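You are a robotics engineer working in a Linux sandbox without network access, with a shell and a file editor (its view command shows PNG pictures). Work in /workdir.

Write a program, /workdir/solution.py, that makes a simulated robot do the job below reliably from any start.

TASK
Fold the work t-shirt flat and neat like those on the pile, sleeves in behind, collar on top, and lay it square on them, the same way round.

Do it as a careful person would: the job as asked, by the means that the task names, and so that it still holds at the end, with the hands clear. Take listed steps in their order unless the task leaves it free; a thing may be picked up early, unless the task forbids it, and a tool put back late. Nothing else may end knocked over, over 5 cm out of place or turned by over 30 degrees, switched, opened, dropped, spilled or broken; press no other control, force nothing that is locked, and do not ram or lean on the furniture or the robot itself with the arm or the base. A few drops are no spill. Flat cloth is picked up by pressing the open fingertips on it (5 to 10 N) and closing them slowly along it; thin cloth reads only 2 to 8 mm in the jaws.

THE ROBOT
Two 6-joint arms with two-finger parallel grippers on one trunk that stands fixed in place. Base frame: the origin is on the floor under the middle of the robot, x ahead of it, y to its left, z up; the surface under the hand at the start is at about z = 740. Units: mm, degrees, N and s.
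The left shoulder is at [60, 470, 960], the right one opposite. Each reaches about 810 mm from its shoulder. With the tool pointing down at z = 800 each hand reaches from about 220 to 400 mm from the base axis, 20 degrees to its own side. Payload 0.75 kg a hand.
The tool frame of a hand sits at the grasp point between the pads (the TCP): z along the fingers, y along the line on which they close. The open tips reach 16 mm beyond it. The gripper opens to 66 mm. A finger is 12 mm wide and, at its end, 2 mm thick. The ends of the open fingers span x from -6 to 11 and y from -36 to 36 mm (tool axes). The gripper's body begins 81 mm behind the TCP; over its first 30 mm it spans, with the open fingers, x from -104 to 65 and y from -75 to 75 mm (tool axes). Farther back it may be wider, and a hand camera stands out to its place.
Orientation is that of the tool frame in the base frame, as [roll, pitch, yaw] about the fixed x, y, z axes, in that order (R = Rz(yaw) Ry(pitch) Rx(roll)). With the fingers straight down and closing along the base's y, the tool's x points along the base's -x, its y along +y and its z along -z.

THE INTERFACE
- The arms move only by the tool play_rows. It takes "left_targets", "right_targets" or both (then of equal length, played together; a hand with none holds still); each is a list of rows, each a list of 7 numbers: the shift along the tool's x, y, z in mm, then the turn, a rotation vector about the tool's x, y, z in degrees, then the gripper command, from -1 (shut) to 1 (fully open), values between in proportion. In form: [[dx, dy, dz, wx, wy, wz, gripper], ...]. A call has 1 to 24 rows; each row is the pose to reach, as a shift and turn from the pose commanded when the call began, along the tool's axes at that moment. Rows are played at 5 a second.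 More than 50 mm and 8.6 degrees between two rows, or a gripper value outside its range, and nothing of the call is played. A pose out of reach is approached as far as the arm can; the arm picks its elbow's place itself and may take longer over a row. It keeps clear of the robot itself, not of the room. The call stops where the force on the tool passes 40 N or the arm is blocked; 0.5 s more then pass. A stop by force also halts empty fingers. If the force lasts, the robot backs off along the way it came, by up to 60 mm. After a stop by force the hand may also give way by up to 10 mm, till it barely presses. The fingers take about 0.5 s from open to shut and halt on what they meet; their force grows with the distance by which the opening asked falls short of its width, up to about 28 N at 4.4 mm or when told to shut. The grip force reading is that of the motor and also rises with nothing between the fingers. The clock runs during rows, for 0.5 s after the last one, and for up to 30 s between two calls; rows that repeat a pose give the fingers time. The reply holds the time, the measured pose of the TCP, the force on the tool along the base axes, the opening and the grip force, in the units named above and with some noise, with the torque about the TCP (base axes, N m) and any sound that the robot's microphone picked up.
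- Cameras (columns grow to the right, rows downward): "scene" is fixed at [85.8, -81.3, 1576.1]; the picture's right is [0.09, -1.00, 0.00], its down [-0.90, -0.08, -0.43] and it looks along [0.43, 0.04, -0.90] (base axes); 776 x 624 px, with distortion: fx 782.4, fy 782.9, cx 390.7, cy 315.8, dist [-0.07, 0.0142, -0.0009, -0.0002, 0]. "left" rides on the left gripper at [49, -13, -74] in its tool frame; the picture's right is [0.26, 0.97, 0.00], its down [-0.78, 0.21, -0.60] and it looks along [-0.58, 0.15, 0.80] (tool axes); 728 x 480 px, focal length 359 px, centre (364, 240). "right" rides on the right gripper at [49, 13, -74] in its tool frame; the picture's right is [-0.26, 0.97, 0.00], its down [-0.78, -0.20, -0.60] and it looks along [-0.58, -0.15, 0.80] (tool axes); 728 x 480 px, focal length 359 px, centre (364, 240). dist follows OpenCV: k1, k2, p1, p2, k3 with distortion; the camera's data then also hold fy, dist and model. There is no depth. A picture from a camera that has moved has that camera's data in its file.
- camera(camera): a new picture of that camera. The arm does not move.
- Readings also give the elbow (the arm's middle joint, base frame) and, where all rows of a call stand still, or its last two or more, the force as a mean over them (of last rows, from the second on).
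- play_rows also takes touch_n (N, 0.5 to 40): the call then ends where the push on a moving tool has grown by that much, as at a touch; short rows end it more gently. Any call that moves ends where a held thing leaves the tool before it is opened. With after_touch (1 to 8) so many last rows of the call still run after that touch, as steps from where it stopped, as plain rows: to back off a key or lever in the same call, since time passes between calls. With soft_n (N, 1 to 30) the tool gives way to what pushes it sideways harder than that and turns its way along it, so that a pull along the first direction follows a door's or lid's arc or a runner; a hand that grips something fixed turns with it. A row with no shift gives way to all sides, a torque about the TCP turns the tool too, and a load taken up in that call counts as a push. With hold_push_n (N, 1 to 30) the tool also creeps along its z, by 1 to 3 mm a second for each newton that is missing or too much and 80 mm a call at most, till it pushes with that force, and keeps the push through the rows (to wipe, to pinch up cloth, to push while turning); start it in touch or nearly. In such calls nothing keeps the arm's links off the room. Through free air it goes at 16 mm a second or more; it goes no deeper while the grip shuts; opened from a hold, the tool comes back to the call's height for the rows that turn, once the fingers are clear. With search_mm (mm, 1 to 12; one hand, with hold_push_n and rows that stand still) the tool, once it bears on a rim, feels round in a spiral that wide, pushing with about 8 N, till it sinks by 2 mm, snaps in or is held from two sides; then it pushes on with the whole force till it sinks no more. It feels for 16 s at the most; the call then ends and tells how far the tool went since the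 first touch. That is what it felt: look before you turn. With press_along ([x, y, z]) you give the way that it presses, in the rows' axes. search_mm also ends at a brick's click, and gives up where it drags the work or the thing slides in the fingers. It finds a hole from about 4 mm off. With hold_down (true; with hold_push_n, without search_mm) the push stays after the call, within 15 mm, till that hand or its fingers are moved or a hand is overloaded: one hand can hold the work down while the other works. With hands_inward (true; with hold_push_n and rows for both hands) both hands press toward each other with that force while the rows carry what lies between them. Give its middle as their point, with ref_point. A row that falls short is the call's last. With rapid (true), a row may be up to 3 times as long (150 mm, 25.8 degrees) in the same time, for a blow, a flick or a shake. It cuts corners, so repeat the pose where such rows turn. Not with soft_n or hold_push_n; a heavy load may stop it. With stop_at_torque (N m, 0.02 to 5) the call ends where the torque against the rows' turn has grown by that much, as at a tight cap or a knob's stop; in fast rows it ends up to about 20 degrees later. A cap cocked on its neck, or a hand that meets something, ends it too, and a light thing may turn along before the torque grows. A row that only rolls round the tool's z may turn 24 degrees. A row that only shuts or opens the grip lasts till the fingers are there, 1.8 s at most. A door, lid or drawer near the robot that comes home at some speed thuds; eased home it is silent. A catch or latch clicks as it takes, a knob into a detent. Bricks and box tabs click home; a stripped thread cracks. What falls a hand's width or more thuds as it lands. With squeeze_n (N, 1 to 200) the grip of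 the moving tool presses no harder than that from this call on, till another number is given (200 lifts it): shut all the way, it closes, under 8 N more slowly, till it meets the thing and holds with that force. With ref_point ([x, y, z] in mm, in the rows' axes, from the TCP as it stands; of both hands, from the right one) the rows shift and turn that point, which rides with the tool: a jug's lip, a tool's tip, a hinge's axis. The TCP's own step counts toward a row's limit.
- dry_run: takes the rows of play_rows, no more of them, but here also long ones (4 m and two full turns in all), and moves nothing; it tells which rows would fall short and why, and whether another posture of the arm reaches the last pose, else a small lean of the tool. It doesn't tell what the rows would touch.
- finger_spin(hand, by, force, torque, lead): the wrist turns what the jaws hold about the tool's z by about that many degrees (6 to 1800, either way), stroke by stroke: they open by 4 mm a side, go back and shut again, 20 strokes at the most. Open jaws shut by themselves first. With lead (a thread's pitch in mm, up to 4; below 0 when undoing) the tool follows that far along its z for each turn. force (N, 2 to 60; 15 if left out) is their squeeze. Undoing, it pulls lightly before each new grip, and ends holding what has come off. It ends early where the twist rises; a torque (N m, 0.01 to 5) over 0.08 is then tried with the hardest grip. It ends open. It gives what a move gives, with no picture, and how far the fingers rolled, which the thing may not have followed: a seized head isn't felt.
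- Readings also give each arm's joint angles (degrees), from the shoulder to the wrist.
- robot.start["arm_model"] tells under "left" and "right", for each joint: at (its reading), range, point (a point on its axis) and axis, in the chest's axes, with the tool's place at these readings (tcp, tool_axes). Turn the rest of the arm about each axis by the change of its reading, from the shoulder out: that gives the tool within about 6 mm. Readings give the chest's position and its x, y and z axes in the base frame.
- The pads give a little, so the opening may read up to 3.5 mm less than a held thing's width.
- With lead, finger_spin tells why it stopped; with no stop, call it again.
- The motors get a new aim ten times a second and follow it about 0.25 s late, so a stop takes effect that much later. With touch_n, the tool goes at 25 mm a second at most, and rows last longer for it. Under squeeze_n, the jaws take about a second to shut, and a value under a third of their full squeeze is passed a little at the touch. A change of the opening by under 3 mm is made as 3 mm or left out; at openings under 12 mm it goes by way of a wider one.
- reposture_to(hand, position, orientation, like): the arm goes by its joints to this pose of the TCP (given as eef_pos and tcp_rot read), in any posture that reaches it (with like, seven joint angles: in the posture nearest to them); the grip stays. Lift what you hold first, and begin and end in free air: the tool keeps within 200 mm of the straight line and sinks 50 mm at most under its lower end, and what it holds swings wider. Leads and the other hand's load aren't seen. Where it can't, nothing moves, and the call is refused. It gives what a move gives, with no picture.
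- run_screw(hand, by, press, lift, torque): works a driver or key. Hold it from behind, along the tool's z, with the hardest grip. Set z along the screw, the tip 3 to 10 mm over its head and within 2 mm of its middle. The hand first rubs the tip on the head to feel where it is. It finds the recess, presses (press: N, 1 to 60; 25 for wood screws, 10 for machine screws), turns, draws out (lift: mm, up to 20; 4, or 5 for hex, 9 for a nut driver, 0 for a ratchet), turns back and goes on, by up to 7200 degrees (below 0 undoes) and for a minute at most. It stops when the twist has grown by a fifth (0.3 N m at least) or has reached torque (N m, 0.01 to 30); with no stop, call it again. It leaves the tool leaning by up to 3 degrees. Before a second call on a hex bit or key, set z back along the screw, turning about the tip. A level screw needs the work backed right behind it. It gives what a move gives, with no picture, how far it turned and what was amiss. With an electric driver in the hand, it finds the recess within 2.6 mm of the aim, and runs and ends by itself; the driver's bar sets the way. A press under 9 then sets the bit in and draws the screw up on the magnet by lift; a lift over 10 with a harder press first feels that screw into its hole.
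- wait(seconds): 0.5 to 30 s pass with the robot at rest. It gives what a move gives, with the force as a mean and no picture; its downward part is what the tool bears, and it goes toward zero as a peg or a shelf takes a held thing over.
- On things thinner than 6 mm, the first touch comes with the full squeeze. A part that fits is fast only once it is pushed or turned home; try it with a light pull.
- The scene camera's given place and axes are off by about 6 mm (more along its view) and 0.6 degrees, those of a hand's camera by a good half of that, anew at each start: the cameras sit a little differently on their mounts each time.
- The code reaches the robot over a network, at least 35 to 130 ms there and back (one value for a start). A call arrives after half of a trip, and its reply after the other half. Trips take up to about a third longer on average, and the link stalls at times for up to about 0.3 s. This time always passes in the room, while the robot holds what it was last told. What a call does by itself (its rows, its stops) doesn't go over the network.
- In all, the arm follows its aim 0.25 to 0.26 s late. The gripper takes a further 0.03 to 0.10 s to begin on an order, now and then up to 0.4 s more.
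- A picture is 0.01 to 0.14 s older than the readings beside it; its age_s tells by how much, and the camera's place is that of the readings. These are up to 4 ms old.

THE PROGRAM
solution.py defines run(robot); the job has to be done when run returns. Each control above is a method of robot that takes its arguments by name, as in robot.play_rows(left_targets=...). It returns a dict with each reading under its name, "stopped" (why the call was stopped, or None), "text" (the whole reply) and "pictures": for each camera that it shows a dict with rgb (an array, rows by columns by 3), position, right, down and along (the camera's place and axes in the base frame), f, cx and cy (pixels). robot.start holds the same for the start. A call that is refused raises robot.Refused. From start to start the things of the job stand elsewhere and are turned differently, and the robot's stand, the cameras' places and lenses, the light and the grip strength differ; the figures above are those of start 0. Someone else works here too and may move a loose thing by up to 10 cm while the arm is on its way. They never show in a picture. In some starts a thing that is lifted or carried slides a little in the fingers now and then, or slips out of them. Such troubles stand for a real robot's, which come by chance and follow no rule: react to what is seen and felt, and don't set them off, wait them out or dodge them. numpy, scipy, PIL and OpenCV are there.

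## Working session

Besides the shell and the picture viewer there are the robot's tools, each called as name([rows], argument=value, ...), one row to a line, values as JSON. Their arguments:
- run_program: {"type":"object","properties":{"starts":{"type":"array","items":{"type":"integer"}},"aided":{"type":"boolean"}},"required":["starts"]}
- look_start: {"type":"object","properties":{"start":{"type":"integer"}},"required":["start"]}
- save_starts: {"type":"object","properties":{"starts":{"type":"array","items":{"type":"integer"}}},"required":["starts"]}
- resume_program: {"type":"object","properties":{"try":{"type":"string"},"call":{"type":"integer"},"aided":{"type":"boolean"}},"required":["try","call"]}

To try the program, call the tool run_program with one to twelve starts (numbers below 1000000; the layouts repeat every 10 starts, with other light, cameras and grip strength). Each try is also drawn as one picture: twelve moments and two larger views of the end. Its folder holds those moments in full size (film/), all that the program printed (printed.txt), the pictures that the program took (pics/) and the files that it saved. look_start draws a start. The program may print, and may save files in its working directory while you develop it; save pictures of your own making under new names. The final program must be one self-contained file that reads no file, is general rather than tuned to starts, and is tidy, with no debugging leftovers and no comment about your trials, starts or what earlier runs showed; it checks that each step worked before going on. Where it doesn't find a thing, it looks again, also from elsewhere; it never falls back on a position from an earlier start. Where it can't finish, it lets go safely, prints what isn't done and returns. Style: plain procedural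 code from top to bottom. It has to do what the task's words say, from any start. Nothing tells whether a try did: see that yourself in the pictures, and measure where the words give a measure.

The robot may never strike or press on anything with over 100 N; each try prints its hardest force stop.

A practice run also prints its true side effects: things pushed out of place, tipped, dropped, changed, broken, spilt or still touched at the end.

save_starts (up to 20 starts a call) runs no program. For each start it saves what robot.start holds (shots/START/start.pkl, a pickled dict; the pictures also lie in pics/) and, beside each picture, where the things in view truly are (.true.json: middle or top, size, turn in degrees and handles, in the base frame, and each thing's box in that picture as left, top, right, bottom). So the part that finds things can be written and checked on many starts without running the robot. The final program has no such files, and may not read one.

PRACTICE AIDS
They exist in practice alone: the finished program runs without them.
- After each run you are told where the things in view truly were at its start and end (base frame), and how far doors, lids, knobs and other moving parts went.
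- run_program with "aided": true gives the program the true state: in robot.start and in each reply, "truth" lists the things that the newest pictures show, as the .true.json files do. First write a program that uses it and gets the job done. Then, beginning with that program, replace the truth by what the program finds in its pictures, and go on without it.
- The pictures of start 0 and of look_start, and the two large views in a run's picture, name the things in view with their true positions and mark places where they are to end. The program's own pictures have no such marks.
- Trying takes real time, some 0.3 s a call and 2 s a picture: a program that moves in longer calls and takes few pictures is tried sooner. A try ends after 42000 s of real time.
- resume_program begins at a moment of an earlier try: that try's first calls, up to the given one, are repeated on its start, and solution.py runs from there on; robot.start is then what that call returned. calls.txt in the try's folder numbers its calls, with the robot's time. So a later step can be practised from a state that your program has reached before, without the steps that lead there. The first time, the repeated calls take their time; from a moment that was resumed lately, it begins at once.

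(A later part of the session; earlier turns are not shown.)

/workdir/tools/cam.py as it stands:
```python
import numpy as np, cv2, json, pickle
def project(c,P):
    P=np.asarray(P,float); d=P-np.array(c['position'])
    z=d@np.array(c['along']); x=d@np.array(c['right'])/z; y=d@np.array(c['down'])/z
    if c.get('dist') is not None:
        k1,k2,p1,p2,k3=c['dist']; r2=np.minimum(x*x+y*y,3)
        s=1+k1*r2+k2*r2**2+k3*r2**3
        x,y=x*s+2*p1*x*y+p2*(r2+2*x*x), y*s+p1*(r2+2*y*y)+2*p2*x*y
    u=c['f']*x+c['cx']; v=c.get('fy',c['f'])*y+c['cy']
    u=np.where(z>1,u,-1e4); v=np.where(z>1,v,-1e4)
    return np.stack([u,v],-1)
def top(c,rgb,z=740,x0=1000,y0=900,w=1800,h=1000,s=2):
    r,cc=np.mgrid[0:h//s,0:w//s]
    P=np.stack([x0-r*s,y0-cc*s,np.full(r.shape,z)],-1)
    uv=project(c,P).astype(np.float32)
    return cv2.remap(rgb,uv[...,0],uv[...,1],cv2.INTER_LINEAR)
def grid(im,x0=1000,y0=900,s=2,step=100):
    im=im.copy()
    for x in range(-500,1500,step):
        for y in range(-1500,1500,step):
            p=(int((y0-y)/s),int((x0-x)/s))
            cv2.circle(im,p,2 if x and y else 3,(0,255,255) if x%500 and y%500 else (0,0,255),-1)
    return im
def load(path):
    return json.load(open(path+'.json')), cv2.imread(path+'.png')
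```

```bash
cd /workdir
lscpu | head -30
cat > tools/lib0.py <<'E'
import numpy as np, cv2, json, time, pickle
from scipy.spatial.transform import Rotation as Rot
SH={'left':np.array([60.,470,960]),'right':np.array([60.,-470,960])}
DOWN=np.diag([-1.,1,-1])
S={}
def rot(axis,deg): 
    axis=np.array(axis,float); return Rot.from_rotvec(axis/np.linalg.norm(axis)*np.radians(deg)).as_matrix()
def meas(r,h): return np.array(r[h+'_eef_pos'],float), Rot.from_euler('xyz',r[h+'_tcp_rot'],degrees=True).as_matrix()
def ori(h,p,yaw=0,tilt=0):
    d=np.array(p[:2])-SH[h][:2]; d/=np.linalg.norm(d)
    return rot([d[1],-d[0],0],tilt)@rot([0,0,1],yaw)@DOWN
def azim(h,p):
    d=np.array(p[:2])-SH[h][:2]; return np.degrees(np.arctan2(d[1],d[0]))
def init(robot):
    S['robot']=robot; S['last']=robot.start
    for h in SH:
        p,R=meas(robot.start,h); S[h]=[p,R,1.0 if robot.start[h+'_grip_width']>20 else -1.0]
def show(r,hs=SH):
    for h in hs:
        p,R=meas(r,h)
        print(f"t{r['time']:.1f} {h[0]} cmd",np.round(S[h][0]),'err',np.round(p-S[h][0],1),'rot',np.round(np.degrees(Rot.from_matrix(R@S[h][1].T).as_rotvec()),1),'F',r[h+'_ft_force'],'w',r[h+'_grip_width'],r[h+'_gripper_force'],'j',np.round(r[h+'_joint angles']).astype(int).tolist(),r['stopped'] or '')
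def move(left=None,right=None,step=45,turn=8,quiet=False,**kw):
    """left/right: list of (p,R,g), None keeps"""
    way={h:w for h,w in (('left',left),('right',right)) if w}
    n=max(len(w) for w in way.values())
    cur={h:list(S[h]) for h in way}; rows={h:[] for h in way}
    for i in range(n):
        nxt={}
        for h,w in way.items():
            t=w[i] if i<len(w) else (None,None,None)
            nxt[h]=[cur[h][k] if t[k] is None else np.array(t[k],float) for k in range(3)]
        k=1
        for h in way:
            k=max(k,np.linalg.norm(nxt[h][0]-cur[h][0])/step,np.degrees(Rot.from_matrix(cur[h][1].T@nxt[h][1]).magnitude())/turn)
        k=int(np.ceil(k))
        for h in way:
            rv=Rot.from_matrix(cur[h][1].T@nxt[h][1]).as_rotvec()
            for j in range(1,k+1):
                f=j/k; rows[h].append([cur[h][0]+(nxt[h][0]-cur[h][0])*f,cur[h][1]@Rot.from_rotvec(rv*f).as_matrix(),float(cur[h][2]+(nxt[h][2]-cur[h][2])*f)])
        cur=nxt
    N=len(rows[h])
    for a in range(0,N,24):
        args={}
        for h in way:
            p0,R0,_=S[h]
            args[h+'_targets']=[[*map(float,R0.T@(p-p0)),*map(float,np.degrees(Rot.from_matrix(R0.T@R).as_rotvec())),g] for p,R,g in rows[h][a:a+24]]
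        t0=time.time()
        r=S['robot'].play_rows(**args,**kw); S['last']=r
        for h in way: S[h]=list(rows[h][a:a+24][-1])
        if not quiet: show(r,way); print('   real',round(time.time()-t0,1))
        if r['stopped']:
            print(r['text'])
            for h in way: S[h][0],S[h][1]=meas(r,h)
            break
    return r
def pic(name='scene'):
    r=S['robot'].camera(camera=name)
    if 'truth' in r:
        T=r['truth']; T=T['things'] if isinstance(T,dict) else T
        for t in T:
            if t['name']=='work t-shirt': print('TRUTH',{k:v for k,v in t.items() if k not in('name','box')})
    return r['pictures'][name]
E
cat > exp.py <<'E'
def run(robot):
    init(robot)
    print([m for m in dir(robot) if m[0]!='_'])
    print(robot.start.get('truth'))
    pl=[250,600,1150]; pr=[250,-550,1150]
    r=move([(pl,ori('left',pl,-30),1)],[(pr,ori('right',pr,30),1)])
    print(r['text']); print(r.keys(), r['pictures'].keys())
    pic(); pic('left'); pic('right')
    pl=[380,300,800]
    move([(pl,ori('left',pl,0),1)])
    r=move([([380,300,730],None,1)],touch_n=5,step=10)
    r=move([(None,None,1)]*3)
    pic()
    r=move([(S['left'][0]+[0,0,50],None,1)])
    pl=[375,115,800]
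    move([(pl,ori('left',pl,0),1)])
    r=move([([375,115,730],None,1)],touch_n=5,step=10)
    pic(); pic('left')
    r=move([(None,None,g) for g in np.linspace(1,-1,10)]+[(None,None,-1)]*2,hold_push_n=7)
    print(r['text'])
    pic('left')
    move([([375,200,1000],None,-1)])
    pic(); pic('left')
    p=[400,300,1400]
    move([(p,ori('left',p,0,80),-1)])
    pic(); pic('left');pic('right')
E
cat tools/lib0.py exp.py > solution.py
```

```text
bash: lscpu: command not found
```

run_program(starts=[6], aided=true)

```text
start 6: the program ran to its end; ended at 26 s after 22 calls; force stops 0; side effects: ts tee is still touched; picture: runs/003_start6/film.png
truly, at the start (base frame, mm): work t-shirt middle [414.0, -26.0, 782.0], its own corners (two of the hem, then the upper outer ends) [[418.0, 37.0, 742.0], [336.0, 22.0, 741.0], [415.0, -99.0, 741.0], [384.0, 124.0, 741.0]], the middle of its top edge [440.0, -36.0, 746.0], 13% lying open; folded work shirt middle [403.0, -433.0, 769.0], turned -98.0 degrees; folded work shirt middle [407.0, -444.0, 749.0], turned -101.0 degrees
truly, at the end (base frame, mm): work t-shirt middle [427.0, 285.0, 989.0], its own corners (two of the hem, then the upper outer ends) [[459.0, 327.0, 861.0], [324.0, 199.0, 741.0], [515.0, 341.0, 741.0], [421.0, 297.0, 1388.0]], the middle of its top edge [413.0, 371.0, 1025.0], 12% lying open; folded work shirt middle [403.0, -433.0, 769.0], turned -98.0 degrees; folded work shirt middle [407.0, -444.0, 749.0], turned -101.0 degrees
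0.1
right_joint angles: [-23.9, -26.1, 0.0, 98.9, 1.1, 108.2, -53.5]
right_elbow: [-12.1, -437.9, 1256.0]
left joints allow a turn about the tool's z of: [220.0, -120.0]
chest position: [0.1, -0.1, 959.8]
chest axes: [[1.0, 0.0, 0.0001], [0.0, 1.0, 0.0], [-0.0001, 0.0, 1.0]]
TRUTH {'centre': [414.0, -25.0, 781.0], 'corners': [[523.0, -96.0, 751.0], [439.0, 125.0, 755.0], [308.0, 53.0, 749.0], [314.0, -111.0, 763.0]], 'top_z': 867.0, 'own_corners': [[418.0, 37.0, 742.0], [336.0, 22.0, 741.0], [415.0, -99.0, 741.0], [391.0, 112.0, 741.0]], 'lies_open': 0.13, 'neck': [440.0, -36.0, 746.0]}
t22.3 l cmd [ 375.  200. 1000.] err [ -4.4  -0.8 -18.5] rot [ 0.8  0.9 -0. ] F [-0.8, -0.2, -3.4] w 2.6 32.9 j [41, 12, 0, 89, 0, 80, 41] 
   real 17.0
TRUTH {'centre': [399.0, 8.0, 799.0], 'corners': [[523.0, -95.0, 751.0], [414.0, 202.0, 932.0], [359.0, 201.0, 972.0], [315.0, -110.0, 765.0]], 'top_z': 993.0, 'own_corners': [[413.0, 47.0, 742.0], [336.0, 21.0, 741.0], [416.0, -99.0, 741.0], [386.0, 202.0, 966.0]], 'lies_open': 0.16, 'neck': [434.0, -2.0, 742.0]}
TRUTH {'centre': [399.0, 8.0, 799.0], 'corners': [[523.0, -95.0, 751.0], [414.0, 202.0, 932.0], [359.0, 201.0, 972.0], [315.0, -110.0, 765.0]], 'top_z': 994.0, 'own_corners': [[413.0, 47.0, 742.0], [336.0, 21.0, 741.0], [416.0, -99.0, 741.0], [386.0, 202.0, 966.0]], 'lies_open': 0.16, 'neck': [434.0, -2.0, 742.0]}
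t25.3 l cmd [ 400.  300. 1400.] err [  0.3  -1.4 -21. ] rot [ 0.6  1.9 -0.1] F [-1.5, -1.2, -3.8] w 2.4 33.1 j [27, -24, 0, 81, 0, 45, 27] 
   real 24.5
TRUTH {'centre': [431.0, 293.0, 989.0], 'corners': [[522.0, 376.0, 808.0], [378.0, 417.0, 966.0], [317.0, 179.0, 754.0], [410.0, 107.0, 741.0]], 'top_z': 1392.0, 'own_corners': [[472.0, 357.0, 865.0], [324.0, 199.0, 742.0], [512.0, 336.0, 741.0], [421.0, 297.0, 1387.0]], 'lies_open': 0.13, 'neck': [417.0, 389.0, 1028.0]}
TRUTH {'centre': [431.0, 294.0, 990.0], 'corners': [[527.0, 374.0, 800.0], [376.0, 413.0, 965.0], [312.0, 192.0, 742.0], [412.0, 108.0, 741.0]], 'top_z': 1393.0, 'own_corners': [[467.0, 354.0, 864.0], [324.0, 199.0, 742.0], [515.0, 341.0, 741.0], [421.0, 297.0, 1388.0]], 'lies_open': 0.13, 'neck': [415.0, 386.0, 1028.0]}
TRUTH {'centre': [428.0, 288.0, 990.0], 'corners': [[530.0, 359.0, 794.0], [375.0, 399.0, 961.0], [311.0, 191.0, 754.0], [412.0, 108.0, 741.0]], 'top_z': 1393.0, 'own_corners': [[460.0, 335.0, 862.0], [324.0, 199.0, 741.0], [515.0, 341.0, 741.0], [421.0, 297.0, 1388.0]], 'lies_open': 0.12, 'neck': [413.0, 375.0, 1026.0]}
```

View /workdir/runs/003_start6/film.png

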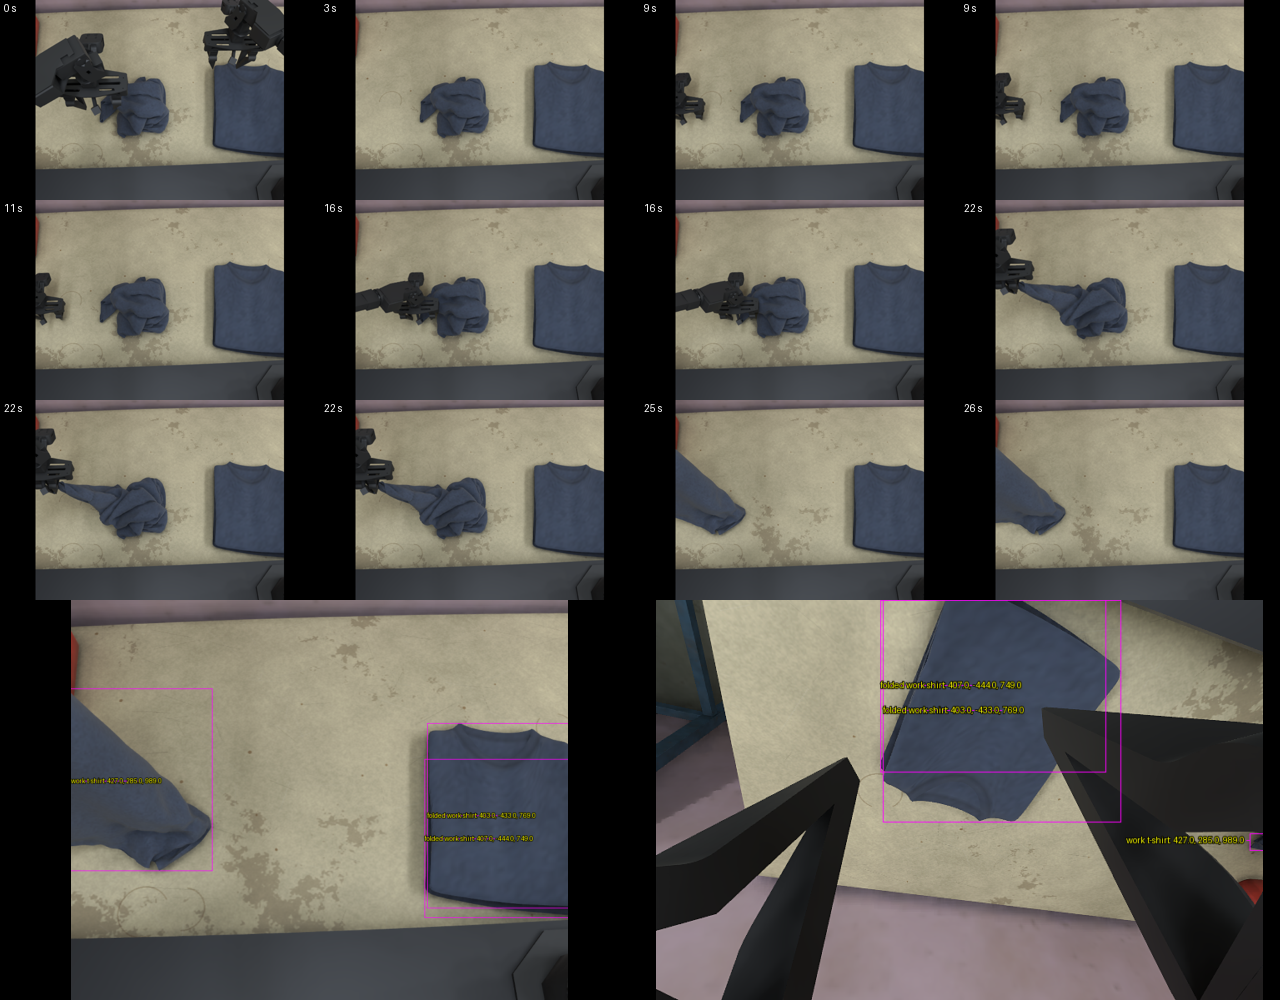

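```bash
cd /workdir
cat >> tools/lib0.py <<'E'
def feasible(h,p,tilt,m=12):
    r=np.linalg.norm(np.array(p[:2])-SH[h][:2])-200*np.sin(np.radians(tilt)); z=p[2]-960+200*np.cos(np.radians(tilt))
    d=np.hypot(r,z)
    if d>605.8-m or d<130 or r<40: return False
    e1=np.degrees(np.arctan2(z,r)+np.arccos((305.8**2+d*d-300**2)/(2*305.8*d)))
    bend=180-np.degrees(np.arccos((305.8**2+300**2-d*d)/(2*305.8*300)))
    pitch=e1-bend-(tilt-90)
    return 11<e1<178 and -100<pitch<118
def best_tilt(h,p,pref=0):
    for t in sorted(range(-30,170,2),key=lambda t:abs(t-pref)):
        if feasible(h,p,t): return t
    print('UNREACHABLE',h,p); return np.degrees(np.arctan2(p[2]-960,np.linalg.norm(np.array(p[:2])-SH[h][:2])))+90
def P(h,p,roll=0,g=None,pref=0):
    """roll: turn of the jaws from the arm's own plane"""
    return (np.array(p,float),ori(h,p,azim(h,p)+roll,best_tilt(h,p,pref)),g)
def line(h,a,b,n,roll=0,g=None,pref=0):
    return [P(h,np.array(a)+(np.array(b)-np.array(a))*i/n,roll,g,pref) for i in range(1,n+1)]
def truth(r=None):
    r=r or S['last']
    for t in r['truth']:
        if t['name']=='work t-shirt': return t
def look(name='scene'):
    r=S['robot'].camera(camera=name); t=truth(r)
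    if t: print('TRUTH',name,{k:(np.array(v).astype(int).tolist() if k!='lies_open' else v) for k,v in t.items() if k in('own_corners','neck','lies_open','top_z')})
    return t
def pinch(h,xy,roll=0,open_=1,z=830,push=7):
    tp=P(h,[xy[0],xy[1],760],roll,open_)
    move(**{h:[(np.array([xy[0],xy[1],z]),tp[1],open_),(np.array([xy[0],xy[1],775]),None,None)]})
    move(**{h:[([xy[0],xy[1],730],None,None)]},touch_n=5,step=10)
    r=move(**{h:[(None,None,g) for g in np.linspace(open_,-1,6)]+[(None,None,-1)]},hold_push_n=push)
    S[h][0]=meas(r,h)[0]
    return r
E
sed -i "s/            print(r\['text'\])/            pass/; s/r\['stopped'\] or '')/(r['stopped'] or '')[:70])/" tools/lib0.py
cat > exp.py <<'E'
def run(robot):
    init(robot); print('wall',time.time())
    move([P('left',[250,600,1100])],[P('right',[250,-550,1100])])
    t=look(); c=np.array(t['own_corners'][3])
    move([P('left',[c[0],c[1],950])])
    pinch('left',c[:2]*0.9+0.1*np.array(t['centre'][:2]))
    a=S['left'][0]
    move([P('left',a+[0,0,100])]+line('left',a+[0,0,100],[380,250,1620],4),[P('right',[330,-330,1000],0,1,70)])
    move([(None,None,None)]*5)
    look(); look('right')
    move(line('left',[380,250,1620],[400,200,1500],2)+line('left',[400,200,1500],[400,600,1100],4),[P('right',[330,-330,1100],0,1,40)])
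    look(); look('right')
    print('wall',time.time())
E
cat tools/lib0.py exp.py > solution.py
```

```text
(no output)
```

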